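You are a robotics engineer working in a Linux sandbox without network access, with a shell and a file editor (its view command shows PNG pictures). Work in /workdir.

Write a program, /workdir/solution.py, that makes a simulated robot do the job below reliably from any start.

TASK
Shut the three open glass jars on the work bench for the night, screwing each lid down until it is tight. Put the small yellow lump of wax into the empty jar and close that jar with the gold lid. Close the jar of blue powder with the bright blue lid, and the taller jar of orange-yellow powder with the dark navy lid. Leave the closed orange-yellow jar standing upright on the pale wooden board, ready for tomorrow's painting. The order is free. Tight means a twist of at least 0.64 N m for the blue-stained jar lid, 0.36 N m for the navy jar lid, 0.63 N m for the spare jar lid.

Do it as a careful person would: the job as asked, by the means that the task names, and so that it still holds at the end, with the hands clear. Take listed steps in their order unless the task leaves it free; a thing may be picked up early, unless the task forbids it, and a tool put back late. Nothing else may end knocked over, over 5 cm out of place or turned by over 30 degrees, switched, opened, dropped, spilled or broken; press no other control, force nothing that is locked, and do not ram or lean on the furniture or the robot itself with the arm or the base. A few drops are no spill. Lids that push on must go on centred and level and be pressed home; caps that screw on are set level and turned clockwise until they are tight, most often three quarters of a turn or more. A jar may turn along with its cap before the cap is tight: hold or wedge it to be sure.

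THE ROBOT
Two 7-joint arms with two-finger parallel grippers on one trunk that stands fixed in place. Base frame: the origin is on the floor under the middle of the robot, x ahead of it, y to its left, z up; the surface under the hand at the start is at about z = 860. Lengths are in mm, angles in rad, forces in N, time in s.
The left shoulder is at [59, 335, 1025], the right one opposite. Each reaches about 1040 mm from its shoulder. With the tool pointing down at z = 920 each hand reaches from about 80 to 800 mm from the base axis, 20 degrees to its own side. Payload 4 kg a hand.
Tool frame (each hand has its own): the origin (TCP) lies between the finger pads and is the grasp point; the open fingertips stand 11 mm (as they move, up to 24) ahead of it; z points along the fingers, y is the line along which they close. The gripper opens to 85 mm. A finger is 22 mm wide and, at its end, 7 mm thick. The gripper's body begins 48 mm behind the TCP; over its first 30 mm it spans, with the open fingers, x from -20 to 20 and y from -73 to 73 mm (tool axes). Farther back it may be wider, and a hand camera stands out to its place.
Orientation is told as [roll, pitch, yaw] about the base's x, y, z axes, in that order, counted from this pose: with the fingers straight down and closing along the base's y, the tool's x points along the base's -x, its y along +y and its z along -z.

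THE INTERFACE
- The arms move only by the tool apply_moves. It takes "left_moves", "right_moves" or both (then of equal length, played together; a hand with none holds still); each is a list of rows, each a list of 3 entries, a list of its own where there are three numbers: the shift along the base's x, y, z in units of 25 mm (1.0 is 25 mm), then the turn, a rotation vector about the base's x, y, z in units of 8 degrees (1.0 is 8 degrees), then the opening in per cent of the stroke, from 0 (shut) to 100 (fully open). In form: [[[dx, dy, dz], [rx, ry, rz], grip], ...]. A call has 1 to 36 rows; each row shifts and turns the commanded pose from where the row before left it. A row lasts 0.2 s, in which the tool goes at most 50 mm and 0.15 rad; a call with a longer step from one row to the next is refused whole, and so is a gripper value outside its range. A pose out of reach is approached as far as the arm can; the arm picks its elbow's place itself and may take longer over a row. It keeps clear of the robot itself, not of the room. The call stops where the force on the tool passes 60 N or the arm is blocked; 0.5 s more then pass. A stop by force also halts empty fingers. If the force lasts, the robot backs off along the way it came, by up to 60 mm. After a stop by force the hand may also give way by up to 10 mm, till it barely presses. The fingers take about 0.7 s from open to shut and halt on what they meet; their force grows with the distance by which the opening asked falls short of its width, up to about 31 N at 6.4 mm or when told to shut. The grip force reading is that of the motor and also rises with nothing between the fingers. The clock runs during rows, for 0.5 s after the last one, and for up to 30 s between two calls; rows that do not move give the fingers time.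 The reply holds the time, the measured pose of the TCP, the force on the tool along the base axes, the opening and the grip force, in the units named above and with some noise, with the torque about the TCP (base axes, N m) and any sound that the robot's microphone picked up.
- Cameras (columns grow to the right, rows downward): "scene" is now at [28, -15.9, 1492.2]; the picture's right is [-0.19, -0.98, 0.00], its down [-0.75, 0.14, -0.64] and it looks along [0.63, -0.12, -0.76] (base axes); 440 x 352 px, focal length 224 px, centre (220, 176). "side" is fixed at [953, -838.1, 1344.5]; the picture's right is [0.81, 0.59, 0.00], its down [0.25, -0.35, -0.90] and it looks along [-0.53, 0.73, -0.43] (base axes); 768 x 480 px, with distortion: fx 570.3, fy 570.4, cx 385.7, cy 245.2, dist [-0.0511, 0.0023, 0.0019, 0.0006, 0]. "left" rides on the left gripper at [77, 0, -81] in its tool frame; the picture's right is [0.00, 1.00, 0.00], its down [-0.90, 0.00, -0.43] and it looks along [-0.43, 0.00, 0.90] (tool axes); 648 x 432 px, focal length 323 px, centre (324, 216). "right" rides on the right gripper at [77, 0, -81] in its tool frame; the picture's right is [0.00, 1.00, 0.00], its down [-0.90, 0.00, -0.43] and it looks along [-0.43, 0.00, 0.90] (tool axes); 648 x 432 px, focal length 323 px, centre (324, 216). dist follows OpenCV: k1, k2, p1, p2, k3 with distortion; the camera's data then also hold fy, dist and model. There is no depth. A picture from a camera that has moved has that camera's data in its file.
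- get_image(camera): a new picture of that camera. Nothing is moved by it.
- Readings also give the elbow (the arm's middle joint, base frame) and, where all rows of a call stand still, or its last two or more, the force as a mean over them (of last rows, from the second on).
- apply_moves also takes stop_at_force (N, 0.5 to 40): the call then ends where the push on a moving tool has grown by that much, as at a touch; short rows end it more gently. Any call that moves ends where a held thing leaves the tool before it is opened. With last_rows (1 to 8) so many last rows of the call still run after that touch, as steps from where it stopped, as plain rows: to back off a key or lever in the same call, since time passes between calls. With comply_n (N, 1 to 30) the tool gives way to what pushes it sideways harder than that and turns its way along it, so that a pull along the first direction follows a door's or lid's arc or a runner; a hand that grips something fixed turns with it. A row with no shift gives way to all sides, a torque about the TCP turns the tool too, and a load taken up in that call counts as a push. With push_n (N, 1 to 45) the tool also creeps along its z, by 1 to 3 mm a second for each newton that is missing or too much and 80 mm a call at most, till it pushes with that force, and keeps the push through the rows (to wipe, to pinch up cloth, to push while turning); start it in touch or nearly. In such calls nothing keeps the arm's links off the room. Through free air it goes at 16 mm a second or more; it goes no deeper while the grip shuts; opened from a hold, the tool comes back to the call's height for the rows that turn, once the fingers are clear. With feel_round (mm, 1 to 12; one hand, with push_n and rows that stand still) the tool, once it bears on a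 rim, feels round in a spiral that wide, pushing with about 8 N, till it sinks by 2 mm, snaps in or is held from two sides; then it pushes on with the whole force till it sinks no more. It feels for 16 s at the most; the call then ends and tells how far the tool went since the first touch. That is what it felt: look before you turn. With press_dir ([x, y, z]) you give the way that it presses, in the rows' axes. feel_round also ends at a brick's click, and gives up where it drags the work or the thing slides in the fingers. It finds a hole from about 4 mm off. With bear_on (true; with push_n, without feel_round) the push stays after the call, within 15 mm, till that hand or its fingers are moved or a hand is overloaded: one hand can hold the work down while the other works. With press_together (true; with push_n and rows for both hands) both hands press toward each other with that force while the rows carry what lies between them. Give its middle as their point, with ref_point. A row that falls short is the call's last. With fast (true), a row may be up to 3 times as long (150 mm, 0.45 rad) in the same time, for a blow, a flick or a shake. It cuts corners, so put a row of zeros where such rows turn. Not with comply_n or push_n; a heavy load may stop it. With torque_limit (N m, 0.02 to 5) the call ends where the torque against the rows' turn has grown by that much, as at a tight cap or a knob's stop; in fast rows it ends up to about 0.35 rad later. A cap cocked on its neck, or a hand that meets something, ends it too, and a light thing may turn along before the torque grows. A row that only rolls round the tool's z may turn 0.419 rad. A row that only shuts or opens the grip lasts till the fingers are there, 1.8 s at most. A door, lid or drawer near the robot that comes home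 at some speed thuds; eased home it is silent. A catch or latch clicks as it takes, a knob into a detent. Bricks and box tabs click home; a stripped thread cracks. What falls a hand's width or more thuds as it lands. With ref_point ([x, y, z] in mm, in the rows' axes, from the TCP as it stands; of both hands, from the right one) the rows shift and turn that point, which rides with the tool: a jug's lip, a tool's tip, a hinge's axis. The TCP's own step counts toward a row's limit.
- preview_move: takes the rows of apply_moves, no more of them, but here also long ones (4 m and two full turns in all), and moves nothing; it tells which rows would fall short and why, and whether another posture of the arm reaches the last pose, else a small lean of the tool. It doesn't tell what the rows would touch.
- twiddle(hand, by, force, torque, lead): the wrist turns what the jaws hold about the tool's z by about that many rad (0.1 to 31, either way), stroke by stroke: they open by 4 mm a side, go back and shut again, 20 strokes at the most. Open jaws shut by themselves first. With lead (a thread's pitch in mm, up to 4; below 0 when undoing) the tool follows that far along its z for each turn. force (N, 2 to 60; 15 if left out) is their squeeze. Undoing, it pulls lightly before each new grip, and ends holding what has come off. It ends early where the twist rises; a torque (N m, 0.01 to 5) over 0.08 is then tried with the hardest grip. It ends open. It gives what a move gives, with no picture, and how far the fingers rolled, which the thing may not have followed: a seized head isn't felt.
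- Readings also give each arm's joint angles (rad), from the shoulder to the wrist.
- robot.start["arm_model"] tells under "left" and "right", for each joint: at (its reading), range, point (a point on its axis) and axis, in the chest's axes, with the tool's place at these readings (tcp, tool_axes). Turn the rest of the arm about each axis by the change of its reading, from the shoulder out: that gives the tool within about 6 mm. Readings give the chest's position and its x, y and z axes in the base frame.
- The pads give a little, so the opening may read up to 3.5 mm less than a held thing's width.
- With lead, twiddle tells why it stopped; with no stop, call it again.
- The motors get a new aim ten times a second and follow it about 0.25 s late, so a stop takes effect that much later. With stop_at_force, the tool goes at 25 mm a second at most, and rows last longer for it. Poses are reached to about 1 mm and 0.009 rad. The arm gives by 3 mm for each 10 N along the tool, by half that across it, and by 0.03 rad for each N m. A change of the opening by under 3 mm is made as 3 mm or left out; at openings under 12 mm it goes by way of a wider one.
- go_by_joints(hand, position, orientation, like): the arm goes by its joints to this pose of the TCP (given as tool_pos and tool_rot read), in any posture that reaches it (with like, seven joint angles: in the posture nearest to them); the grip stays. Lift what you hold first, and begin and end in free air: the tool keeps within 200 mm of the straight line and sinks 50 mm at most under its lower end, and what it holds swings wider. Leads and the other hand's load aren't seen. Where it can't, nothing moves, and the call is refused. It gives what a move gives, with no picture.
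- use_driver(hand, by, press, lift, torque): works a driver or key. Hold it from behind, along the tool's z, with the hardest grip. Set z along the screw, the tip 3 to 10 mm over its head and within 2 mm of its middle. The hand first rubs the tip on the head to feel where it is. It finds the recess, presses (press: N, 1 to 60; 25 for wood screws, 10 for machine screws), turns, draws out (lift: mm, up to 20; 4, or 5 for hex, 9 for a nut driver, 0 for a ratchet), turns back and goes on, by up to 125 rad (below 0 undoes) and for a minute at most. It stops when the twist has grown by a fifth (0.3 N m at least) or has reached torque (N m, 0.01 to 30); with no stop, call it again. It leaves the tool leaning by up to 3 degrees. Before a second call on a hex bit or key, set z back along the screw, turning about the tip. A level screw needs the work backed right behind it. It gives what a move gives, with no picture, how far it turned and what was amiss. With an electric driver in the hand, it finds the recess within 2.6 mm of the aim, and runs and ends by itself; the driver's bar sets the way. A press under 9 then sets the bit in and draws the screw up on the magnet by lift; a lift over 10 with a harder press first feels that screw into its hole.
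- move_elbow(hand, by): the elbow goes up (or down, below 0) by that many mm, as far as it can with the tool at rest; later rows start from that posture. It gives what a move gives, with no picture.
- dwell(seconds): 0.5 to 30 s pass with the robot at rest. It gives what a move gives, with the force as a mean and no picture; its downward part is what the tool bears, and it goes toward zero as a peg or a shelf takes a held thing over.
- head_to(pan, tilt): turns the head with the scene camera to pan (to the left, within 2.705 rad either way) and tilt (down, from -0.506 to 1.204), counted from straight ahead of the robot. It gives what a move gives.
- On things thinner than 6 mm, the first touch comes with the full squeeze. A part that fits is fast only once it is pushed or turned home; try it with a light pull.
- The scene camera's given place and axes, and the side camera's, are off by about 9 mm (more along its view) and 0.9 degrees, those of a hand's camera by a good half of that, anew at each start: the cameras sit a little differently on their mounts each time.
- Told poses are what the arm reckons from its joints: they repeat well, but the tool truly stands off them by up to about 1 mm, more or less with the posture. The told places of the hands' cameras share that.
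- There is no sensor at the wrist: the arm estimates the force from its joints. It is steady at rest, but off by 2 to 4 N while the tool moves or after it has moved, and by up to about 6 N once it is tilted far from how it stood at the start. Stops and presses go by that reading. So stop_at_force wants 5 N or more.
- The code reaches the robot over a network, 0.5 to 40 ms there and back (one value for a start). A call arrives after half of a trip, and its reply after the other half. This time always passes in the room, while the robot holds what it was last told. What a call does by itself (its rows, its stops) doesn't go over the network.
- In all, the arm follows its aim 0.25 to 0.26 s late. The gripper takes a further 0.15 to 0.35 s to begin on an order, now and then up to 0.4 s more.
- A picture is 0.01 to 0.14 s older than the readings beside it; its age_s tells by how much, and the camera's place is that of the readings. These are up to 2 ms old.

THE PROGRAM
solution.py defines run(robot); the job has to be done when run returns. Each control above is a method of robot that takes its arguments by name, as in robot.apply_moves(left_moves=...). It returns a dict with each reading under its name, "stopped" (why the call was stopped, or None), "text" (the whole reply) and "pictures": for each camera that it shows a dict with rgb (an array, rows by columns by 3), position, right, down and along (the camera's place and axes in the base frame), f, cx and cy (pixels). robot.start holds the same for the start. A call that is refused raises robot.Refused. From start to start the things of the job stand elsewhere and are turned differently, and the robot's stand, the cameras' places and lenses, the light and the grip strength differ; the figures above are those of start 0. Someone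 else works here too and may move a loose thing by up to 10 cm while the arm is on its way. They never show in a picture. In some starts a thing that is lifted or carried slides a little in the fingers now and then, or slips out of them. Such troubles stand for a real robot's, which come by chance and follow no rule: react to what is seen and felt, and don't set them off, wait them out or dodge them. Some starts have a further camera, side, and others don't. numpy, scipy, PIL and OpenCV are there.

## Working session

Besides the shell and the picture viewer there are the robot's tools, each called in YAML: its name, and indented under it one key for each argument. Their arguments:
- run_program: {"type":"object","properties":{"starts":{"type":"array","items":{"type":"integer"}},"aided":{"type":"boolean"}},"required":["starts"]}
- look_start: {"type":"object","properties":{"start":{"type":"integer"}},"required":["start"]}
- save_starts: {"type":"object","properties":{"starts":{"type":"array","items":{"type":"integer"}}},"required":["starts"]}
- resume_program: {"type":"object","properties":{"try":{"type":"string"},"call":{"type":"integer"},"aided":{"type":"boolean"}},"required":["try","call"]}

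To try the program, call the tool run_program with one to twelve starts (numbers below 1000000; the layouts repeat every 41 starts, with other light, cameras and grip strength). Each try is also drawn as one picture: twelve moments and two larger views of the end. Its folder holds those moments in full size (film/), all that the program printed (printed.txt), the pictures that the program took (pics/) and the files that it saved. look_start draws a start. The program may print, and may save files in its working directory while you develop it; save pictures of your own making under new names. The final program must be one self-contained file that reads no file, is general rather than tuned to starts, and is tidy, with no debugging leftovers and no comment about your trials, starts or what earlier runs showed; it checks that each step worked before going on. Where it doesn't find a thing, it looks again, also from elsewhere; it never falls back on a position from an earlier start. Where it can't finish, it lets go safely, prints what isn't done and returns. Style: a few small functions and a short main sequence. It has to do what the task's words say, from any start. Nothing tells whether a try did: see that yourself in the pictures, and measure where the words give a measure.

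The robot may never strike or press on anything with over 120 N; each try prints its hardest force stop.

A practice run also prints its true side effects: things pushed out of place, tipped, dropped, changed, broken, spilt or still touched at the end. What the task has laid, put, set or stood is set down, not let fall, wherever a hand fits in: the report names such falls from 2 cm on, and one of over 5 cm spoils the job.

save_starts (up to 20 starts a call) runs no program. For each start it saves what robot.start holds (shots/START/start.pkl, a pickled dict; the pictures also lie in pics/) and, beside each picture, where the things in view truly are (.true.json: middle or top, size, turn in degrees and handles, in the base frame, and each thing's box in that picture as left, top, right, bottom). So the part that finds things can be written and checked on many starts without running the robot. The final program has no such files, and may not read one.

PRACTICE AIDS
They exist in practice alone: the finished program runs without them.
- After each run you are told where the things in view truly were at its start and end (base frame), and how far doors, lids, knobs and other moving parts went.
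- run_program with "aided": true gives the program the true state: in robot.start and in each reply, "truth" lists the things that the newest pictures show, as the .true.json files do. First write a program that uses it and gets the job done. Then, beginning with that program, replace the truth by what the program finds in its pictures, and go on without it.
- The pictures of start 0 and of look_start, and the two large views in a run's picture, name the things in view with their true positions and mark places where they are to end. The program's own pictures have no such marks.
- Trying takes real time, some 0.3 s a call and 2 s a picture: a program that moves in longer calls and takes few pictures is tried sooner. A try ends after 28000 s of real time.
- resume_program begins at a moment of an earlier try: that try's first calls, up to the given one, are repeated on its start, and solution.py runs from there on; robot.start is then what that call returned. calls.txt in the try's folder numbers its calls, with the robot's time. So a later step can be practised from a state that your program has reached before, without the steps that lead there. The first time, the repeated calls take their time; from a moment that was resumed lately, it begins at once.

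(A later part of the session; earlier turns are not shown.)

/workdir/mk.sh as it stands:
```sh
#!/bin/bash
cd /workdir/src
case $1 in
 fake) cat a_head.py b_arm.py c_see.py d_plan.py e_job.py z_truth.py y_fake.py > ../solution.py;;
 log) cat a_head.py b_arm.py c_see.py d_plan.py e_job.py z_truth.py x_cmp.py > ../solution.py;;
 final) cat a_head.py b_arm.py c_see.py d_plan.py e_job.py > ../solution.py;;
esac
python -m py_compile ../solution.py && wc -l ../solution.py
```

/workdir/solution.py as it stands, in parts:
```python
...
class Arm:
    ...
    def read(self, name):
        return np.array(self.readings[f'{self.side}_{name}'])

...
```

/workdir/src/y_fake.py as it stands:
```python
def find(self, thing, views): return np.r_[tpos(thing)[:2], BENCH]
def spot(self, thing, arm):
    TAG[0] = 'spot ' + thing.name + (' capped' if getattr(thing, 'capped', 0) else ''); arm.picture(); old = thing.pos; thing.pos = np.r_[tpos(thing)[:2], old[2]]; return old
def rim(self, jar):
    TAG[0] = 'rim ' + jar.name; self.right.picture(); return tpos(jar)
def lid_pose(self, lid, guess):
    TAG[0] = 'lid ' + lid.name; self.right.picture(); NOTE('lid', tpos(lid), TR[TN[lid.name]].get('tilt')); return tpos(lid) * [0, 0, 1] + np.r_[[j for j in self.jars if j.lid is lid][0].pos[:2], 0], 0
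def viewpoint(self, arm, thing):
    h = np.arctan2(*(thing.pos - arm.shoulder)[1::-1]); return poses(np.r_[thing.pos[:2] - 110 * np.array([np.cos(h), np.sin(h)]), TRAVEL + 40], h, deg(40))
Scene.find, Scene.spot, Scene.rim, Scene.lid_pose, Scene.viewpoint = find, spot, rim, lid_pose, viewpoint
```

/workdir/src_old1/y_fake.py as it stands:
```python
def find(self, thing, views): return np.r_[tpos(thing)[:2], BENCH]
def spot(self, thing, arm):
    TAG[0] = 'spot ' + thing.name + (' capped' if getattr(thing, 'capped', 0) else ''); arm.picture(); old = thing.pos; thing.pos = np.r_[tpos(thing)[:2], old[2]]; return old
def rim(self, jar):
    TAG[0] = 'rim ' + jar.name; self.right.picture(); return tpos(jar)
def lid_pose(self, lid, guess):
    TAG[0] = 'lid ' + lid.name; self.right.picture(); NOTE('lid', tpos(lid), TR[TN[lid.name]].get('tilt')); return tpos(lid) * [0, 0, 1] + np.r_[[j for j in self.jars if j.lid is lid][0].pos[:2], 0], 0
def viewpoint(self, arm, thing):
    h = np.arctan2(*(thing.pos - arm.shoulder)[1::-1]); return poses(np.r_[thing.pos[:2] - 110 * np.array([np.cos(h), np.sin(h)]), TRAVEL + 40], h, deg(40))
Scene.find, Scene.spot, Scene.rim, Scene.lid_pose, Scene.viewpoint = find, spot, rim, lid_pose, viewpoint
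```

```bash
cd /workdir && ./mk.sh final && wc -l solution.py && python -c "import ast;ast.parse(open('solution.py').read())" && ls runs | tail -8 && cat solution.py | sed -n 1,330p
```

```text
1002 ../solution.py
1002 solution.py
025_start52
025_start56
025_start67
025_start89
026_start89
027_start45
028_start89
029_start89
"""Puts the wax into the empty jar, screws the three jars shut and stands the tall one on the board.

The hand cameras survey the bench first. Each jar is then brought to a place that both arms reach,
held by the right hand and closed by the left one, and carried back, or on to the board.
A pose is [x, y, z, heading, tilt]: the fingers close level, and lean by tilt from straight down
toward the heading, which is also the side that the hand's camera is on. Units: mm, rad, N.
"""
import itertools
from contextlib import suppress
from dataclasses import dataclass

import cv2
import numpy as np
from scipy.ndimage import distance_transform_edt
from scipy.optimize import least_squares
from scipy.spatial.transform import Rotation

BENCH = 860.0
TRAVEL = BENCH + 210                      # the tool's height between tasks
NEAR = 70.0                               # height over a grasp from which the last look is taken
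OPEN = 85.0
UPPER_ARM, FOREARM, HAND = 421.0, 314.0, 310.0
REACH = 708.0                             # from shoulder to wrist, with the elbow still bent
LID_GRASP, LID_SEAT = 19.5, 4.7           # a lid's lower edge lies this far under the tool, and under the rim
LOOKED_AT = np.array([-84, 0, 256])       # a point in the middle of a hand camera's picture, in tool axes
MAP_CORNER, MAP_SIZE = np.array([100.0, -800.0]), np.array([1100, 1500])
MAP_CELL = np.array([4.0, 4.0, 8.0])
deg = np.radians
HEADINGS = deg(np.arange(-140, 141, 10))
HOLD_HEADINGS, HOLD_TILT = deg(np.arange(15, 91, 7.5)), deg(77)
STROKE = 0.8                              # the turning hand swings this far to either side
STILL = np.zeros(3)

# Viewpoints of the left hand (x, y, height, heading and tilt in degrees); the first is its rest.
STATIONS = [(370, 400, 340, -10, 28), (540, 380, 310, -5, 50), (660, 300, 290, -75, 55),
            (740, 120, 280, -10, 40), (580, 90, 300, 35, 45), (430, 120, 310, -85, 45),
            (400, 200, 250, 70, 15)]

# Colours as ranges of hue, saturation and brightness, the bench being white.
GOLD = (38, 0.38, 0.3), (56, 1, 2)
WAX_YELLOW = (42, 0.24, 0.3), (62, 1, 2)
ORANGE = (24, 0.55, 0.3), (40, 1, 2)
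BLUE = (222, 0.45, 0.5), (252, 1, 2)
NAVY = (220, 0.2, 0.08), (255, 1, 0.63)
WOOD = (20, 0.11, 0.8), (64, 0.5, 2)
GREY = (0, 0, 0.3), (360, 0.15, 0.9)
COLOURLESS = (0, 0, 0.2), (360, 0.22, 2)


class Failed(Exception):
    """A step did not work out."""


@dataclass(eq=False)
class Thing:
    name: str
    radius: float
    height: float
    colour: tuple
    pos: np.ndarray = None                # the middle of its foot

    def outline(self):
        """Points round its foot, waist and top, from the middle of its foot."""
        return np.vstack([circle(self.radius, z, 12) for z in np.linspace(0, self.height, 3)])


@dataclass(eq=False)
class Jar(Thing):
    lid: Thing = None
    filled: float = 0.0                   # height of the powder
    tight: float = 0.0                    # twist that the lid needs, N m
    capped: bool = False
    unturned: float = 0.0                 # height at which the lid was seen before it was turned
    home: np.ndarray = None               # where it was first taken from


def circle(radius, z, count):
    angles = np.linspace(0, 2 * np.pi, count, endpoint=False)
    return np.c_[radius * np.cos(angles), radius * np.sin(angles), np.full(count, z)]


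def distance(a, b):
    """Distance as seen from above."""
    return np.linalg.norm(np.asarray(a)[..., :2] - np.asarray(b)[..., :2], axis=-1)


# ---------------------------------------------------------------- poses and arms

def poses(pos, heading, tilt):
    pos = np.asarray(pos, float)
    return np.stack(np.broadcast_arrays(*np.moveaxis(pos, -1, 0), heading, tilt), -1)


def shifted(pose, x=0.0, y=0.0, z=0.0, heading=0.0):
    return pose + np.stack(np.broadcast_arrays(x, y, z, heading, 0), -1)


def euler(order, *angles):
    angles = np.stack(np.broadcast_arrays(*angles), -1)
    return Rotation.from_euler(order, angles.reshape(-1, 3)).as_matrix().reshape(*angles.shape, 3)


def tool_axes(pose):
    return euler('ZYZ', pose[..., 3], np.pi - pose[..., 4], np.pi)


def drawn_back(pose, back, rise):
    return shifted(pose, -back * np.cos(pose[..., 3]), -back * np.sin(pose[..., 3]), rise)


def way(start, end, count=6):
    return np.linspace(start, end, count, axis=-2)


def jar_grasp(jar, pos, heading, tilt):
    """The pose that takes a jar standing at pos just below its shoulder."""
    pose = poses(pos, heading, tilt)
    lean = np.sin(pose[..., 4])
    pose[..., 2] += jar.height - 32 - 7 * lean
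    pose[..., :3] -= (8 - 4 * lean)[..., None] * tool_axes(pose)[..., 2]
    return pose


def hand_spheres(pose, gap):
    """Middles and radii of spheres that enclose the hand, its camera and the wrist."""
    pairs = [(0, gap / 2 + 3, 6, 11), (0, gap / 2 + 6, -14, 12), (0, gap / 2 + 10, -42, 21),
             (0, 50, -72, 23), (0, 18, -72, 25), (57, 22, -148, 30)]
    single = [(79, 0, -95, 22), (-40, 0, -99, 22), (0, 0, -115, 39), (0, 0, -155, 41)]
    single += [(0, 0, z, 48) for z in (-200, -250, -300)]
    spheres = np.vstack([pairs, np.multiply(pairs, [1, -1, 1, 1]), single])
    return pose[..., None, :3] + spheres[:, :3] @ tool_axes(pose).swapaxes(-1, -2), spheres[:, 3]


class Arm:
    """One arm with its gripper and camera. Both arms share the newest readings."""

    def __init__(self, robot, side, readings):
        self.robot, self.side, self.readings = robot, side, readings
        self.sign = 1 if side == 'left' else -1
        self.shoulder = np.add(readings['chest position'], [60, 333 * self.sign, 0])
        self.stations = np.array([[x, y * self.sign, BENCH + z, deg(heading) * self.sign, deg(tilt)]
                                  for x, y, z, heading, tilt in STATIONS])
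        self.mount = np.zeros(6)          # how the camera sits off its told place
        self.opening = OPEN
        self.load = self.taken_at = self.width = None

    def call(self, control, **arguments):
        reply = getattr(self.robot, control)(**arguments)
        self.readings.update(reply)
        return reply

    def read(self, name):
        return np.array(self.readings[f'{self.side}_{name}'])

    def axes(self):
        return Rotation.from_euler('xyz', self.read('tool_rot')).as_matrix() * [-1, 1, -1]

    def pose(self):
        _, closing, along = self.axes().T
        heading = np.arctan2(closing[0], -closing[1])
        ahead = along[0] * np.cos(heading) + along[1] * np.sin(heading)
        return poses(self.read('tool_pos'), heading, np.arctan2(ahead, -along[2]))

    def wrist(self, pose):
        return pose[..., :3] - HAND * tool_axes(pose)[..., 2] - self.shoulder

    def in_reach(self, pose):
        """The pose, drawn in toward the shoulder where the arm would be stretched."""
        x, y, z = np.moveaxis(self.wrist(pose), -1, 0)
        excess = np.maximum(1 - np.sqrt(np.maximum(REACH ** 2 - z ** 2, 0)) / np.hypot(x, y), 0)
        return shifted(pose, -excess * x, -excess * y)

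    def above(self, pose, rise=None):
        """The pose, at travelling height or higher by rise, from which the hand approaches this one."""
        rise = np.maximum(TRAVEL - pose[..., 2], 0) if rise is None else rise
        return self.in_reach(drawn_back(pose, rise * np.tan(0.4 * pose[..., 4]), rise))

    def way_down(self, pose):
        near = self.above(pose, NEAR)
        return np.concatenate([way(self.above(pose), near, 3), way(near, pose, 4)], -2)

    def joints(self, pose):
        """Joint angles for these poses, with the elbow up."""
        wrist = self.wrist(pose)
        reach, bearing = np.linalg.norm(wrist, axis=-1), np.arctan2(wrist[..., 1], wrist[..., 0])
        elbow = np.arccos(np.clip((reach ** 2 - UPPER_ARM ** 2 - FOREARM ** 2) / (2 * UPPER_ARM * FOREARM), -1, 1))
        raised = np.arctan2(FOREARM * np.sin(elbow), UPPER_ARM + FOREARM * np.cos(elbow))
        lift = np.arccos(wrist[..., 2] / reach) - raised
        hand = euler('YZY', -lift - elbow, pose[..., 3] - bearing, np.pi - pose[..., 4])
        way_round = np.where(hand[..., 0, 2] < 0, -1, 1)
        twist = np.arctan2(way_round * hand[..., 1, 2], way_round * hand[..., 0, 2])
        bend = way_round * np.arccos(np.clip(hand[..., 2, 2], -1, 1))
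        roll = np.arctan2(way_round * hand[..., 2, 1], -way_round * hand[..., 2, 0])
        return np.stack([-self.sign * bearing, lift, 0 * lift, elbow, self.sign * twist, bend, self.sign * roll], -1)

    def strain(self, path):
        """How awkward these paths are for the arm; infinite where it cannot follow them."""
        angles = np.abs(self.joints(path))
        spare = np.stack([1.6 - angles[..., 0], angles[..., 3] - 0.42, 2.5 - angles[..., 3],
                          1.98 - angles[..., 5], 2.9 - angles[..., 6]]).min((0, -1))
        wrist_askew = (np.sin(angles[..., 4]) ** 2 * np.exp(-angles[..., 5] / 0.5)).max(-1)
        return np.where(spare > 0, 0.5 * np.exp(-np.abs(spare) / 0.15) + 0.5 * wrist_askew, np.inf)

    def play(self, rows, **options):
        """Plays rows of (shift in mm, rotation vector); tells why it stopped early, if it did."""
        rows = [[list(np.divide(shift, 25)), list(np.divide(turn, deg(8))), 100 * self.opening / OPEN]
                for shift, turn in rows]
        for first in range(0, len(rows), 36):
            stopped = self.call('apply_moves', **{f'{self.side}_moves': rows[first:first + 36]}, **options)['stopped']
            if stopped:
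                return stopped

    def move(self, goal, step=30, **options):
        """Goes straight toward the goal; tells why it stopped early, if it did."""
        start = self.pose()
        change = goal - start
        count = int(max(np.linalg.norm(change[:3]) / step, np.abs(change[3:]).sum() / 0.1)) + 1
        axes = tool_axes(way(start, goal, count + 1))
        axes[0] = self.axes()
        turns = Rotation.from_matrix(axes[1:] @ axes[:-1].swapaxes(1, 2)).as_rotvec()
        return self.play([(change[:3] / count, turn) for turn in turns], **options)

    def reach(self, goal, step=30, **options):
        """Goes straight to the goal, and fails if it does not get there."""
        stopped = self.move(goal, step, **options)
        if stopped or np.linalg.norm(self.pose()[:3] - goal[:3]) > 10:
            raise Failed(f'the {self.side} hand did not get through ({stopped or "out of reach"})')

    def rise(self):
        if self.pose()[2] < TRAVEL - NEAR - 10:
            self.move(self.above(self.pose(), NEAR))
        if self.pose()[2] < TRAVEL - 10:
            self.move(self.above(self.pose()))

    def travel(self, goal):
        """Goes to a pose at travelling height or higher."""
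        self.rise()
        angles = Rotation.from_matrix(tool_axes(goal) * [-1, 1, -1]).as_euler('xyz')
        reply = self.call('go_by_joints', hand=self.side, position=goal[:3].tolist(), orientation=angles.tolist(),
                          like=self.joints(goal).tolist())
        if reply['stopped']:
            raise Failed(f'the {self.side} arm was stopped ({reply["stopped"]})')

    def park(self):
        if np.linalg.norm((self.pose() - self.stations[0]) * [1, 1, 1, 100, 100]) > 20:
            self.travel(self.stations[0])

    def jaws(self, opening):
        """Opens or shuts the fingers and gives the gap that results."""
        self.opening = float(opening)
        self.play([(STILL, STILL)] * 3)
        return self.read('finger_gap')

    def picture(self):
        return self.robot.get_image(camera=self.side)['pictures'][self.side]

    def look(self):
        return View(self.picture(), self.mount)


# ---------------------------------------------------------------- seeing

class Camera:
    def __init__(self, picture, mount):
        told = np.array([picture['right'], picture['down'], picture['along']]).T
        lens = np.array([[picture['f'], 0, picture['cx'] - 0.5], [0, picture['f'], picture['cy'] - 0.5], [0, 0, 1]])
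        self.focal = picture['f']
        self.place = picture['position'] + told @ mount[:3]
        self.matrix = lens @ (told @ Rotation.from_rotvec(mount[3:]).as_matrix()).T

    def project(self, points):
        seen = (points - self.place) @ self.matrix.T
        return seen[..., :2] / seen[..., 2:]

    def cast(self, pixels, z):
        rays = np.c_[pixels, np.ones(len(pixels))] @ np.linalg.inv(self.matrix).T
        return self.place + rays * (z - self.place[2]) / rays[:, 2:]

    def flatten(self, image, corner, size, cell, z):
        """The image as it lies on the level plane at z, indexed by y and x."""
        plane = np.c_[[cell, 0, 0], [0, cell, 0], np.r_[corner, z] - self.place]
        shape = tuple(int(length / cell) for length in size)
        flat = cv2.warpPerspective(image, self.matrix @ plane, shape, flags=cv2.INTER_LINEAR | cv2.WARP_INVERSE_MAP)
        depth = self.matrix[2] @ plane
        flat[np.add.outer(depth[1] * np.arange(shape[1]), depth[0] * np.arange(shape[0])) + depth[2] < 20] = 0
        return flat


class View(Camera):
    """A hand camera's picture, with the bench taken as white."""

    def __init__(self, picture, mount):
        super().__init__(picture, mount)
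        rgb = cv2.GaussianBlur(picture['rgb'].astype('f4'), (0, 0), 0.8)
        sample = rgb[::4, ::4].reshape(-1, 3)
        rgb /= np.median(sample[sample.min(1) > 0.75 * np.percentile(sample.min(1), 90)], 0)
        self.rgb, self.hsv = rgb, cv2.cvtColor(rgb, cv2.COLOR_RGB2HSV)
        self.shade = np.log(rgb.mean(2) + 0.1)
        self.bench = bare_bench(rgb, self.shade)
        down, across = (np.indices(self.shade.shape).T - [picture['cy'], picture['cx']]).T / self.focal
        self.past_fingers = ((down < 0.16) | (np.abs(across) < 0.32)).astype('f4')

    def shows(self, colour):
        return cv2.inRange(self.hsv, *colour).astype('f4') / 255


def bare_bench(rgb, shade):
    """The largest pale, even stretch of a picture, with its specks."""
    smooth = cv2.GaussianBlur(shade, (0, 0), 1)
    slope = np.hypot(*np.gradient(smooth))
    pale = ((rgb.min(2) > 0.45) & (np.ptp(rgb, axis=2) < 0.16) & (slope < 0.018)).astype('u1')
    pale = cv2.morphologyEx(pale, cv2.MORPH_OPEN, np.ones((5, 5)))
    _, labels, stats, _ = cv2.connectedComponentsWithStats(pale, connectivity=4)
    rest = labels != 1 + np.argmax(np.r_[stats[1:, 4], 0])
    _, labels, stats, _ = cv2.connectedComponentsWithStats(rest.astype('u1'))
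    return (~rest | (stats[labels, 4] < 60)).astype('u1')


def match_specks(views, cell=1.25, half=14, reach=18):
    """Pixels in which two views show the same speck of the bench."""
    flats = []
    for view in views:
        specks = view.shade - cv2.GaussianBlur(view.shade, (0, 0), 4)
        bare = view.flatten(view.bench, MAP_CORNER, MAP_SIZE, cell, BENCH)
        bare = cv2.erode(bare, np.ones((2 * (half + reach) + 1,) * 2), borderValue=0)
        flats.append((view.flatten(specks, MAP_CORNER, MAP_SIZE, cell, BENCH), bare))
    for i, j in itertools.combinations(range(len(views)), 2):
        shared = flats[i][1] & flats[j][1]
        corners = cv2.goodFeaturesToTrack(np.tanh(20 * flats[i][0]), 120, 0.01, 14, mask=shared, blockSize=7)
        found = []
```

```bash
cd /workdir && sed -n 330,700p solution.py
```

```text
        found = []
        for corner in [] if corners is None else corners[:, 0]:
            patch = cv2.getRectSubPix(flats[i][0], (2 * half + 1,) * 2, corner)
            area = cv2.getRectSubPix(flats[j][0], (2 * (half + reach) + 1,) * 2, corner)
            fit, place = peak(cv2.matchTemplate(area, patch, cv2.TM_CCOEFF_NORMED))
            if fit > 0.6:
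                found.append([corner, corner + place - reach])
        if found:
            points = np.insert(MAP_CORNER + cell * np.array(found), 2, BENCH, axis=2)
            yield i, j, views[i].project(points[:, 0]), views[j].project(points[:, 1])


def peak(score):
    """The highest value of a map and its column and row, to a fraction of a cell."""
    _, best, _, place = cv2.minMaxLoc(score)
    near = cv2.getRectSubPix(score, (3, 3), place)
    lines = np.array([near[1], near[:, 1]])
    return best, place + (lines[:, 2] - lines[:, 0]) / (2 * (2 * best - lines[:, 0] - lines[:, 2]) + 1e-9)


def calibrate(pictures, mount):
    """Finds how a camera sits on its hand: the bench's specks must agree from all sides."""
    scale = np.array([1, 1, 1, 0.002, 0.002, 0.002])

    def misfit(guess):
        cameras = [Camera(picture, guess * scale) for picture in pictures]
        gaps = [(cameras[i].cast(a, BENCH) - cameras[j].cast(b, BENCH))[:, :2].ravel() for i, j, a, b in matches]
        return np.concatenate(gaps + [guess / 20])

    for slack in (3, 0.7):
        matches = list(match_specks([View(picture, mount) for picture in pictures]))
        mount = scale * least_squares(misfit, mount / scale, loss='cauchy', f_scale=slack).x
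    return mount


def carve(views):
    """Heights above the bench that nothing exceeds, since the bench was seen past them."""
    solid, heights = True, 0
    for z in np.arange(0, 280, MAP_CELL[2]):
        solid &= ~np.any([view.flatten(view.bench, MAP_CORNER, MAP_SIZE, MAP_CELL[0], BENCH + z) for view in views], 0)
        heights = heights + MAP_CELL[2] * solid
    beyond_edge = np.maximum.accumulate(heights == 0, axis=1)
    return (heights * beyond_edge).T, beyond_edge.T


def seen_from_all(views, flats, area, z):
    """The mean of the views' flattened images, each place counted only in the views that show it."""
    shown = [view.flatten(view.past_fingers, *area, z) for view in views]
    return sum(map(np.multiply, flats, shown)) / np.maximum(sum(shown), min(len(views), 2))


def offsets(radius, cell):
    steps = cell * np.arange(-int(radius / cell) - 1, int(radius / cell) + 2)
    return steps + 1j * steps[:, None]


def colour_share(views, area, colour, z, inner, outer):
    """For each place: how much of a level ring about it has the colour."""
    flat = seen_from_all(views, [view.flatten(view.shows(colour), *area, z) for view in views], area, z)
    span = np.abs(offsets(outer, area[2]))
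    ring = (inner <= span) & (span < outer)
    return cv2.filter2D(flat, -1, ring / ring.sum())


def circle_score(views, area, z, radius):
    """For each place: how well edges run along a level circle about it."""
    cell, edges = area[2], []
    for view in views:
        pixel = np.linalg.norm(view.place - np.r_[area[0] + area[1] / 2, z]) / view.focal
        dy, dx = np.gradient(view.flatten(view.shade, *area, z), cell / max(pixel, cell))
        edges.append((dx + 1j * dy) ** 2 / (dx ** 2 + dy ** 2 + 0.02 ** 2))
    flat, span = seen_from_all(views, edges, area, z), offsets(radius + 3, cell)
    ring = np.exp(-((np.abs(span) - radius) / max(0.7, cell)) ** 2)
    ring = ring / ring.sum() * np.exp(2j * np.angle(span))
    return cv2.filter2D(flat.real.astype('f4'), -1, ring.real) + cv2.filter2D(flat.imag.astype('f4'), -1, ring.imag)


def likeness(thing, views, area, foot):
    """For each place of the area (corner, size, cell): how well the thing fits there, from 0 to 1."""
    if not isinstance(thing, Jar):
        z, edge = foot + thing.height / 2, thing.radius
        fit = (colour_share(views, area, thing.colour, z, 0, edge)
               - colour_share(views, area, thing.colour, z, edge, edge + 6 + edge ** 2 / 150))
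        # A small lump is told from a spot on something larger by lying on its own.
        return fit * colour_share(views, area, COLOURLESS, z, 11, 20) ** 2 if edge < 10 else fit
    top = foot + thing.height
    if thing.capped:
        return likeness(thing.lid, views, area, top - 7)
    neck = thing.lid.radius - 3.7
    rims = [circle_score(views, area, top - 1, neck), circle_score(views, area, top - 14.5, neck - 3.7)]
    inside = colour_share(views, area, thing.colour, foot + thing.filled, 0, 22)
    return np.sqrt(np.maximum(rims[0], 0) * np.maximum(rims[1], 0)) * (0.5 + np.minimum(2 * inside, 1))


def locate(thing, views, middle, reach, cell, others=()):
    """The best place for the thing within reach of the middle, and how well it fits there."""
    half = np.add(reach, thing.radius + 60) * np.ones(2)
    area = middle[:2] - half, 2 * half, cell
    score = likeness(thing, views, area, middle[2])
    places = area[0] + cell * np.stack(np.indices(score.shape)[::-1], -1)
    allowed = (np.abs(places - middle[:2]) <= reach).all(-1)
    for other in others:
        allowed &= distance(places, other.pos) > 0.8 * (thing.radius + other.radius)
    if thing.pos is not None:
        score = score * np.where(distance(places, thing.pos) < 5, 1, 0.85)
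    best, place = peak(np.where(allowed, score, 0).astype('f4'))
    return np.r_[area[0] + cell * place, middle[2]], best


def edge_offsets(image, pixels, outward, reach):
    """How far outward of each pixel the image drops most, and whether it drops clearly."""
    steps = np.arange(-reach, reach + 1)
    rays = (pixels[:, None] + steps[:, None] * outward[:, None]).astype('f4')
    drop = cv2.filter2D(cv2.remap(image, rays, None, cv2.INTER_LINEAR), -1,
                        np.array([[1, 2, 1, 0, -1, -2, -1]]) / 4, borderType=cv2.BORDER_REPLICATE)
    near = np.abs(steps - steps[drop.argmax(1), None]) < 3
    crest = near * np.maximum(drop - 0.7 * drop.max(1, keepdims=True), 1e-6)
    return crest @ steps / crest.sum(1), drop.max(1) > 0.2


def lid_outline(lid, view, guess):
    """From a close view: the middle of a lid's lower edge, its lean, and how much of its outline fits."""
    profile = (0.3, 0.1), (0.3, 7.5), (1.1, 9.3), (2.8, 9.9)
    shape = np.vstack([circle(lid.radius - inset, z, 180) for inset, z in profile])
    outward = circle(1, 0, 60)[:, :2]
    own = np.median(cv2.getRectSubPix(view.rgb, (30, 30), view.project(guess + [0, 0, lid.height])), (0, 1))
    tint = np.clip(view.rgb @ (own - own.mean()) / (3 * own.var() + 1e-3), 0, 1).astype('f4')

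    def outline(fit):
        pixels = view.project(guess + fit[:3] + Rotation.from_rotvec([*deg(fit[3:]), 0]).apply(shape))
        return pixels[np.argmax(pixels @ outward.T, 0)]

    def misfit(fit):
        return np.r_[clear * (((outline(fit) - edge) * outward).sum(1) - offset), 0.07 * fit]

    fit = np.zeros(5)
    for reach, loss in ((40, 'soft_l1'), (15, 'cauchy'), (8, 'cauchy')):
        edge = outline(fit)
        offset, clear = edge_offsets(tint, edge, outward, reach)
        fit = least_squares(misfit, fit, loss=loss, f_scale=1.5).x
    return guess + fit[:3], deg(fit[3:]), np.mean(clear & (np.abs(misfit(fit)[:len(outward)]) < 2.5))


# ---------------------------------------------------------------- the bench, and ways across it

class Scene:
    """The arms, the things of the job and a map of everything else."""

    def __init__(self, robot):
        readings = dict(robot.start)
        self.arms = self.left, self.right = [Arm(robot, side, readings) for side in ('left', 'right')]
        self.wax = Thing('wax', 8.5, 10, WAX_YELLOW)
        self.board = Thing('board', 86, 18, WOOD)
        self.jars = self.tall, self.blue, self.empty = (
            Jar('orange-yellow jar', 33.5, 116, ORANGE, lid=Thing('navy lid', 32, 10, NAVY), filled=80, tight=0.36),
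            Jar('blue jar', 33.5, 86, BLUE, lid=Thing('bright blue lid', 31, 10, BLUE), filled=35, tight=0.64),
            Jar('empty jar', 33.5, 86, GREY, lid=Thing('gold lid', 31, 10, GOLD), tight=0.63))
        self.loose = [self.board, *self.jars, *(jar.lid for jar in self.jars), self.wax]
        self.swings = itertools.cycle([0, 0.3, -0.3])
        self.room = self.on_bench = None

    def other(self, arm):
        return self.right if arm is self.left else self.left

    def survey(self):
        """Looks the bench over, each time from other angles, finds the things and maps the rest."""
        views, swing = [], next(self.swings)
        self.right.park()
        for arm in self.arms:
            pictures = []
            for station in shifted(arm.stations, heading=swing):
                with suppress(arm.robot.Refused):
                    arm.travel(station)
                pictures.append(arm.picture())
            arm.park()
            arm.mount = calibrate(pictures, arm.mount)
            views += [View(picture, arm.mount) for picture in pictures]
        heights, self.on_bench = carve(views)
        cells = MAP_CORNER + MAP_CELL[:2] * np.stack(np.indices(heights.shape), -1)
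        for count, thing in enumerate(self.loose):
            thing.pos = self.find(thing, views, self.loose[:count])
            if thing.pos is not None:
                apart = distance(cells, thing.pos)
                np.minimum(heights, thing.height - 2, out=heights, where=apart < 1.42 * thing.radius)
                heights[apart < thing.radius + 12] = 0
        free = heights[..., None] <= np.arange(0, 280, MAP_CELL[2])
        self.room = distance_transform_edt(free, sampling=MAP_CELL).astype('f4') - MAP_CELL[0] / 2

    def beside(self, thing, others):
        """Those of the others that cannot stand in one place with the thing."""
        return [other for other in others if other is not thing and other.pos is not None
                and self.board not in (thing, other) and {thing, other} != {self.wax, self.empty}]

    def find(self, thing, views, found):
        """Where on the whole bench a thing stands, if it is seen."""
        middle = np.r_[MAP_CORNER + MAP_SIZE / 2, BENCH if thing.pos is None else thing.pos[2]]
        pos, fit = locate(thing, views, middle, MAP_SIZE / 2 - 100, 1.5, self.beside(thing, found))
        return pos if fit > 0.3 else None

    def spot(self, thing, arm, least=0.45):
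        """Looks for a thing from where the hand is; gives how far off its noted place it stood."""
        pos, fit = locate(thing, [arm.look()], thing.pos, 130, 1, self.beside(thing, self.loose))
        if fit < least:
            raise Failed(f'the {thing.name} is not to be seen')
        shift, thing.pos = pos - thing.pos, pos
        return shift

    def see_lid(self, lid, guess):
        """Notes where the holding hand sees a lid over its jar, and gives the lid's lean."""
        middle, lean, agree = lid_outline(lid, self.right.look(), guess)
        if agree < 0.55:
            raise Failed(f'the {lid.name} is not over its jar')
        lid.pos = middle
        return lean

    def rim(self, jar):
        """Where exactly the held jar stands, as the holding hand sees it."""
        pos, fit = locate(jar, [self.right.look()], jar.pos, 12, 0.25)
        if fit < 0.45 or distance(pos, jar.pos) > 7:
            raise Failed(f'the {jar.name} is not held squarely')
        return pos

    def clearance(self, points, radii, ignore=(), other=None):
        """The least room between these spheres and the clutter, the things and the other hand."""
        cell = np.rint((points - np.r_[MAP_CORNER, BENCH + MAP_CELL[2] / 2]) / MAP_CELL).astype(int)
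        room = self.room[tuple(np.moveaxis(np.clip(cell, 0, np.array(self.room.shape) - 1), -1, 0))]
        for thing in self.loose:
            if thing not in ignore and thing.pos is not None:
                beside, over = distance(points, thing.pos) - thing.radius, points[..., 2] - thing.pos[2] - thing.height
                apart = np.where((beside > 0) & (over > 0), np.hypot(beside, over), np.maximum(beside, over))
                room = np.minimum(room, apart)
        if other is not None:
            for middle, radius in zip(*hand_spheres(other.pose() if other.load else other.stations[0], OPEN)):
                room = np.minimum(room, np.linalg.norm(points - middle, axis=-1) - radius)
        return (room - radii).min(-1)

    def cost(self, arm, path, gap, ignore=(), load=None):
        """How tight and awkward these paths of a hand are; load: points carried along with the tool."""
        room = self.clearance(*hand_spheres(path, gap), ignore, self.other(arm))
        if load is not None:
            room = np.minimum(room, 2 * self.clearance(path[..., None, :3] + load, 7, ignore, self.other(arm)))
        risk = np.exp(-room / 10)
        return 2 * risk.max(-1) + risk.mean(-1) + arm.strain(path)

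    def approach_cost(self, arm, pose, gap, *ignore):
        return self.cost(arm, arm.way_down(pose), gap, ignore)

    def plan_view(self, thing):
        """An arm and a pose from which its camera looks down at the thing."""
        heading, tilt = headings_by_tilts(25, 40, 55)
        views = poses(thing.pos, heading, tilt)
        views[:, :3] -= tool_axes(views) @ LOOKED_AT
        costs = [self.cost(arm, views[:, None], OPEN) + 0.1 * np.abs(heading) + tilt for arm in self.arms]
        side, best = cheapest(np.array(costs), f'see the {thing.name}')
        return self.arms[side], views[best]

    def plan_carry(self, jar, goal):
        """The arm and grasp that serve best both where a jar stands and where it is to go."""
        heading, tilt = headings_by_tilts(0, 15, 30, 42, 54, 65, 74)
        grasps = [jar_grasp(jar, pos, heading, tilt) for pos in (jar.pos, goal)]
        costs = [sum(self.approach_cost(arm, grasp, OPEN, jar) for grasp in grasps) + 0.3 * tilt for arm in self.arms]
        side, best = cheapest(np.array(costs), f'take the {jar.name}')
        return self.arms[side], grasps[0][best]

    def plan_wax(self):
        """The arm that is to move the wax, with its poses at the wax and in the jar's mouth."""
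        heading, tilt = headings_by_tilts(0, 15)
        picks = drawn_back(poses(self.wax.pos, heading, tilt), 20 * np.sin(tilt), 29)
        drops = poses(self.empty.pos + [0, 0, self.empty.height - 9], HEADINGS, 0)
        effort = 4 * tilt[:, None] + 0.2 * np.abs(heading[:, None] - HEADINGS)
        costs = [self.approach_cost(arm, picks, 30, self.wax)[:, None] + self.approach_cost(arm, drops, 20, self.empty)
                 + effort for arm in self.arms]
        side, pick, drop = cheapest(np.array(costs), 'take the wax')
        return self.arms[side], picks[pick], drops[drop]

    def plan_route(self, arm, goal):
        """Poses that bring the hand's load to just over the goal, low but clear of everything."""
        start, routes = arm.pose(), []
        aside = np.cross(goal[:3] - start[:3], [0, 0, 1]) / max(distance(start, goal), 1)
        lifts, shares, detours = (25, 35, 45, 60, 90, 115, 150), (0.1, 0.35, 0.65, 0.9), range(-280, 281, 40)
        for lift, share, detour in itertools.product(lifts, shares, detours):
            route = np.array([start, shifted(start + share * (goal - start), *aside * detour), goal])
            route[:, 2] = start[2] + lift
            route[1:, 2] = max(start[2] + lift, goal[2] + 25)
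            routes.append(arm.in_reach(route))
        routes = np.array(routes)
        path = way(routes[:, :2], routes[:, 1:], 20).reshape(len(routes), -1, 5)
        load = arm.load.outline() + arm.load.pos - start[:3]
        effort = path[..., 2].mean(1) / 50 + distance(routes[:, :2], routes[:, 1:]).sum(1) / 400
        # Should the load slip, it had better come down on bare bench.
        landing = (path[..., None, :3] + load) * [1, 1, 0] + [0, 0, BENCH]
        effort += 2 * np.mean(self.clearance(landing, 0, [arm.load]) < 3, 1)
        costs = self.cost(arm, path, arm.read('finger_gap'), [arm.load], load) + effort - effort.min()
        return routes[cheapest(costs, f'carry the {arm.load.name}')]

    def closing_cost(self, jar, spot, heading):
        """How well a jar at spot can be held from this heading and closed from above."""
        hold, turn = jar_grasp(jar, spot, heading, HOLD_TILT), poses(spot + [0, 0, jar.height + 6], heading, 0)
        turning = np.concatenate([way(shifted(turn, heading=STROKE), shifted(turn, heading=-STROKE), 5),
                                  way(turn, shifted(turn, z=40), 2)], -2)
        middles, radii = hand_spheres(hold, OPEN)
        near_trunk, near_lid = np.exp((170 - middles[..., 0].min(-1)) / 30), 0
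        if not jar.capped and jar.lid.pos is not None:
            near_lid = np.exp((70 - (distance(middles, jar.lid.pos) - radii).min(-1)) / 15)
        return (self.approach_cost(self.right, hold, OPEN, jar) + near_trunk + near_lid
                + self.cost(self.left, turning, OPEN, [jar, jar.lid]))

    def plan_spot(self, jar):
        """Where to close a jar: where it stands, or else on a free part of the bench nearby."""
        grid = itertools.product(range(340, 681, 20), range(90, 291, 20), [BENCH])
        spots = np.array([jar.pos, *grid])
        costs = self.closing_cost(jar, spots[:, None], HOLD_HEADINGS).min(1)
        room = self.clearance(spots[:, None] + jar.outline(), 1, [jar])
        on_bench = self.on_bench[tuple(((spots[:, :2] - [90, 0] - MAP_CORNER) / MAP_CELL[:2]).astype(int).T)]
        moving = 0.8 + distance(spots, jar.pos) / 600 + 3 * np.exp(-room / 12)
        costs[1:] += np.where(on_bench & (room > 5), moving, np.inf)[1:]
        if jar is self.empty and self.wax in self.loose:
            # One arm has to reach both the wax and the jar's mouth.
            farthest = [np.maximum(distance(spots, arm.shoulder), distance(self.wax.pos, arm.shoulder) - 70)
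                        for arm in self.arms]
            costs += np.exp((np.min(farthest, 0) - 630) / 10)
        return spots[cheapest(costs, f'close the {jar.name}')]


def headings_by_tilts(*degrees):
    return [grid.ravel() for grid in np.meshgrid(HEADINGS, deg(degrees))]


def cheapest(costs, purpose):
    if not costs.min() < 12:
        raise Failed(f'there is no room to {purpose}')
    return np.unravel_index(np.argmin(costs), costs.shape)


# ---------------------------------------------------------------- taking and setting down

def need(*things):
    for thing in things:
        if thing.pos is None:
            raise Failed(f'the {thing.name} was not found')


def inspect(scene, thing, least=0.45):
    """Looks down at a thing and notes where it is; gives the arm that looks."""
    arm, pose = scene.plan_view(thing)
    scene.other(arm).park()
    arm.travel(pose)
    scene.spot(thing, arm, least)
    return arm


def confirm(scene, arm, thing):
    """Checks that a thing is still about where it was noted; gives how far off it stands."""
    shift = scene.spot(thing, arm)
    if np.linalg.norm(shift) > 12:
        raise Failed(f'the {thing.name} has been moved')
    return shift


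def approach(scene, arm, thing, pose, opening=OPEN):
    """Brings the open fingers to the pose, looking at the thing twice on the way."""
    if scene.other(arm).load is None:
        scene.other(arm).park()
    arm.travel(arm.above(pose))
    pose = shifted(pose, *confirm(scene, arm, thing))
    arm.reach(arm.above(pose, NEAR))
    pose = shifted(pose, *confirm(scene, arm, thing))
    if opening != arm.opening:
        arm.jaws(opening)
    arm.reach(pose, step=5, stop_at_force=10)
    return pose
```

```bash
cd /workdir && sed -n 700,1010p solution.py
```

```text
    return pose


def grip(arm, thing, narrowest, widest):
    arm.width = arm.jaws(0)
    if not narrowest < arm.width < widest:
        raise Failed(f'the fingers missed the {thing.name}')
    arm.load, arm.taken_at = thing, arm.pose()


def check_load(arm):
    """Fails if the hand's load has slipped out, or down to a narrower part."""
    thing = arm.load
    if thing is None or arm.read('finger_gap') > arm.width - 3:
        return
    arm.width = arm.jaws(0)
    if arm.width < thing.radius:
        arm.load = thing.pos = None
        raise Failed(f'the {thing.name} slipped out of the fingers')
    if isinstance(thing, Jar):
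        thing.pos, arm.taken_at = thing.pos - [0, 0, 35], shifted(arm.taken_at, z=35)
        raise Failed(f'the {thing.name} slid down in the fingers')


def carry(arm, *waypoints):
    """Moves the hand's load along and checks that it is still held."""
    for pose in waypoints:
        before = arm.pose()
        try:
            arm.reach(pose, step=22)
        finally:
            arm.load.pos = arm.load.pos + (arm.pose() - before)[:3]
            check_load(arm)


def bring(scene, arm, goal):
    """Carries the hand's load to just over the goal."""
    carry(arm, *scene.plan_route(arm, goal), arm.in_reach(shifted(goal, z=20)))


def let_go(arm):
    arm.load = None
    if arm.opening != OPEN:
        arm.jaws(min(OPEN, 2 * arm.read('finger_gap') + 5))
    arm.rise()
    if arm.opening != OPEN:
        arm.jaws(OPEN)


def set_down(scene, arm):
    """Lowers the hand's load until the bench or the board bears it, and lets go."""
    thing, board = arm.load, scene.board
    on_bench = shifted(arm.pose(), z=BENCH - thing.pos[2])
    arm.move(shifted(on_bench, z=-40), step=3, stop_at_force=6)
    raised = arm.pose()[2] > on_bench[2] + board.height / 2
    on_board = raised and board.pos is not None and distance(thing.pos, board.pos) < 65
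    thing.pos = np.r_[thing.pos[:2], BENCH + on_board * board.height]
    let_go(arm)


def free_hands(scene):
    """Puts back whatever the hands hold and takes them out of the way."""
    for arm in scene.arms:
        with suppress(Failed, arm.robot.Refused):
            check_load(arm)
            if arm.load is not None and distance(arm.pose(), arm.taken_at) > 10:
                bring(scene, arm, arm.taken_at)
        with suppress(Failed, arm.robot.Refused):
            if arm.load is not None:
                set_down(scene, arm)
            let_go(arm)
            arm.park()


def move_jar(scene, jar, goal):
    arm, pose = scene.plan_carry(jar, goal)
    pose = approach(scene, arm, jar, pose)
    grip(arm, jar, 64, 70)
    if jar.home is None:
        jar.home = jar.pos
    bring(scene, arm, shifted(pose, *(goal - jar.pos)))
    set_down(scene, arm)
    scene.spot(jar, arm)


def make_room(scene, jar):
    """Has the jar stand where both hands can work on it."""
    spot = scene.plan_spot(jar)
    if distance(spot, jar.pos) > 5:
        move_jar(scene, jar, spot)


# ---------------------------------------------------------------- closing a jar

def hold(scene, jar):
    """Holds the jar on the bench with the right hand; gives the hand's heading."""
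    make_room(scene, jar)
    heading = HOLD_HEADINGS[cheapest(scene.closing_cost(jar, jar.pos, HOLD_HEADINGS), f'hold the {jar.name}')]
    approach(scene, scene.right, jar, jar_grasp(jar, jar.pos, heading, HOLD_TILT))
    grip(scene.right, jar, 64, 70)
    jar.pos = scene.rim(jar)
    return heading


def take_lid(scene, lid, heading):
    left, picks = scene.left, poses(lid.pos + [0, 0, LID_GRASP], HEADINGS, 0)
    costs = scene.approach_cost(left, picks, OPEN, lid) + 0.2 * np.abs(HEADINGS - heading)
    left.move(approach(scene, left, lid, picks[cheapest(costs, f'take the {lid.name}')]))
    grip(left, lid, 2 * lid.radius - 3.5, 2 * lid.radius + 2)


def level(lean, within=2.5):
    return np.linalg.norm(lean) < deg(within)


def line_up(scene, lid, lean, target):
    """Steers the held lid until the holding hand sees it level, with its lower edge at the target."""
    for _ in range(4):
        turn = STILL if level(lean) else np.r_[-lean, 0]
        scene.left.play([((target - lid.pos) / 3, turn / 3)] * 3, ref_point=(lid.pos - scene.left.pose()[:3]).tolist())
        lean = scene.see_lid(lid, target)
        if distance(lid.pos, target) < 0.6 and level(lean):
            return


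def lower_lid(scene, lid, seat):
    """Lowers the held lid until it touches, and rubs it in if it stays on the rim; gives its lean."""
    scene.left.play([([0, 0, -1.5], STILL)] * 11, stop_at_force=6)
    lean = scene.see_lid(lid, seat)
    if level(lean) and lid.pos[2] > seat[2] + 1.8:
        share = np.linspace(0, 1, 17)
        spiral = np.diff(np.r_[2 * share * np.exp(4j * np.pi * share), 0])
        scene.left.play([([step.real, step.imag, 0], STILL) for step in spiral], push_n=6)
        lean = scene.see_lid(lid, seat)
    return lean


def set_lid_on(scene, jar, heading):
    """Sets the held lid level on the held jar and starts it on its thread."""
    left, lid = scene.left, jar.lid
    seat = jar.pos + [0, 0, jar.height - LID_SEAT]
    bring(scene, left, poses(seat + [0, 0, LID_GRASP], heading, 0))
    reckoned = lid.pos[2]
    lean = scene.see_lid(lid, lid.pos)
    # A camera that sees the lid too low has seen the rim too near, along its slanting line of sight.
    # Any other difference comes from the lid sliding in the fingers.
    if -3.2 < (error := lid.pos[2] - reckoned) < 0.8:
        seat = drawn_back(poses(seat, heading, 0), 1.25 * error, error)[:3]
    for _ in range(3):
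        line_up(scene, lid, lean, seat + [0, 0, 9])
        lean = lower_lid(scene, lid, seat)
        if level(lean) and lid.pos[2] < seat[2] + 1.8:
            left.load, jar.capped, jar.unturned = None, True, lid.pos[2]
            scene.loose.remove(lid)
            left.play([(STILL, [0, 0, -STROKE / 10])] * 10, push_n=5)
            return
        carry(left, shifted(left.pose(), z=12))
        high_side = np.array([-lean[1], lean[0], 0]) / max(np.linalg.norm(lean), deg(2))
        seat = seat + 1.6 * high_side
    raise Failed(f'the {lid.name} does not go on')


def twist(scene):
    return (scene.left.read('torque')[2] - scene.right.read('torque')[2]) / 2


def turn_lid(scene, jar, start):
    """Takes the lid anew and turns it clockwise for one stroke; gives the twists felt beyond the wanted one."""
    left = scene.left
    left.jaws(2 * jar.lid.radius + 12)
    left.reach(start)
    left.reach(start)                     # takes out what a long swing leaves over
    slack, beyond = twist(scene), np.zeros(1)
    if not 2 * jar.lid.radius - 3.5 < left.jaws(0) < 2 * jar.lid.radius + 2:
        raise Failed(f'the fingers missed the {jar.lid.name}')
    left.play([(STILL, [0, 0, -0.05])] * 11, torque_limit=0.4)
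    # The readings are noisy and may be off, so the stroke goes on until they lie well beyond.
    while np.maximum(beyond - 0.28, 0).sum() < 0.28 and left.pose()[3] > start[3] - 2 * STROKE:
        if left.play([(STILL, [0, 0, -0.035 if beyond[-1] else -0.05])] + [(STILL, STILL)] * 2):
            raise Failed(f'the hand was stopped on the {jar.lid.name}')
        beyond = np.append(beyond, max(twist(scene) - slack - jar.tight, 0))
    return beyond


def tighten(scene, jar, heading):
    """Turns the lid until its twist has stayed beyond the wanted one; gives the highest twist felt."""
    start = poses(np.r_[scene.left.pose()[:2], jar.pos[2] + jar.height + 7], heading + STROKE, 0)
    beyond = []
    for _ in range(3):
        beyond.extend(turn_lid(scene, jar, start))
        if sum(beyond) > 0.5:
            return jar.tight + max(beyond)
    raise Failed(f'the {jar.lid.name} does not get tight')


def close(scene, jar):
    need(jar, jar.lid)
    left, heading = scene.left, hold(scene, jar)
    if jar.capped:
        over = poses(jar.pos + [0, 0, jar.height + 40], heading, 0)
        left.travel(left.above(over))
        left.reach(over)
    else:
        take_lid(scene, jar.lid, heading)
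        set_lid_on(scene, jar, heading)
    felt = tighten(scene, jar, heading)
    left.jaws(OPEN)
    left.reach(shifted(left.pose(), z=35))
    lean = scene.see_lid(jar.lid, jar.pos + [0, 0, jar.height - LID_SEAT])
    if not (level(lean, within=3.5) and jar.lid.pos[2] < jar.unturned - 1.5):
        raise Failed(f'the {jar.lid.name} is not screwed down')
    print(f'The {jar.lid.name} is tight: {felt:.2f} N m felt, {jar.tight} N m wanted.')
    left.park()
    let_go(scene.right)
    scene.spot(jar, scene.right)


# ---------------------------------------------------------------- the job

def move_wax(scene, wax, jar):
    """Takes the wax off the bench and lets it go inside the jar's mouth."""
    arm, pick, drop = scene.plan_wax()
    pick = approach(scene, arm, wax, pick, opening=28)
    arm.move(shifted(pick, z=-12), step=1.5, stop_at_force=5)
    arm.move(shifted(arm.pose(), z=0.8))
    arm.jaws(19)
    arm.jaws(13)
    grip(arm, wax, 10, 21)
    bring(scene, arm, drawn_back(drop, 60, 60))
    drop = shifted(drop, *confirm(scene, arm, jar))
    carry(arm, shifted(drop, z=50), shifted(drop, z=36))
    arm.move(drop, step=3, stop_at_force=6)
    arm.load = None
    arm.jaws(arm.read('finger_gap') + 4)
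    arm.jaws(10)
    arm.reach(shifted(drop, z=45), step=10)
    arm.jaws(OPEN)


def put_wax_in(scene):
    wax, jar = scene.wax, scene.empty
    need(jar)
    if wax.pos is not None and distance(wax.pos, jar.pos) > jar.radius:
        make_room(scene, jar)
        move_wax(scene, wax, jar)
    wax.pos = jar.pos
    inspect(scene, wax)
    if distance(wax.pos, jar.pos) > jar.radius:
        raise Failed('the wax is not in the jar')
    scene.loose.remove(wax)


def put_back(scene, jar):
    need(jar)
    if jar.home is not None and distance(jar.pos, jar.home) > 20:
        move_jar(scene, jar, jar.home)


def on_board(scene, jar):
    """Looks at the board and tells whether the jar stands on it."""
    arm = inspect(scene, scene.board, least=0.3)
    if jar.pos[2] > BENCH:
        scene.spot(jar, arm)
    return jar.pos[2] > BENCH and distance(jar.pos, scene.board.pos) < 30


def put_on_board(scene, jar):
    need(jar, scene.board)
    if not on_board(scene, jar):
        move_jar(scene, jar, scene.board.pos + [0, 0, scene.board.height])
        if not on_board(scene, jar):
            raise Failed(f'the {jar.name} is not well on the board')


def attempt(scene, task, step, *arguments):
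    """Runs a step; after a failure it frees the hands, looks the bench over and starts the step anew."""
    for failures in range(7):
        try:
            if failures or scene.room is None:
                scene.survey()
            step(scene, *arguments)
            return True
        except (Failed, scene.left.robot.Refused) as trouble:
            print(f'While trying to {task}: {trouble}.')
            free_hands(scene)
    print(f'Not done: {task}.')
    return False


def run(robot):
    scene = Scene(robot)
    tall, blue, empty = scene.jars
    attempt(scene, 'close the orange-yellow jar', close, tall)
    attempt(scene, 'stand the orange-yellow jar on the board', put_on_board, tall)
    if attempt(scene, 'put the wax into the empty jar', put_wax_in):
        attempt(scene, 'close the jar with the wax', close, empty)
    else:
        print('Not done: close the jar with the wax.')
    attempt(scene, 'put the jar with the wax back', put_back, empty)
    attempt(scene, 'close the blue jar', close, blue)
    attempt(scene, 'put the blue jar back', put_back, blue)
    attempt(scene, 'leave the orange-yellow jar on the board', put_on_board, tall)
    free_hands(scene)
```

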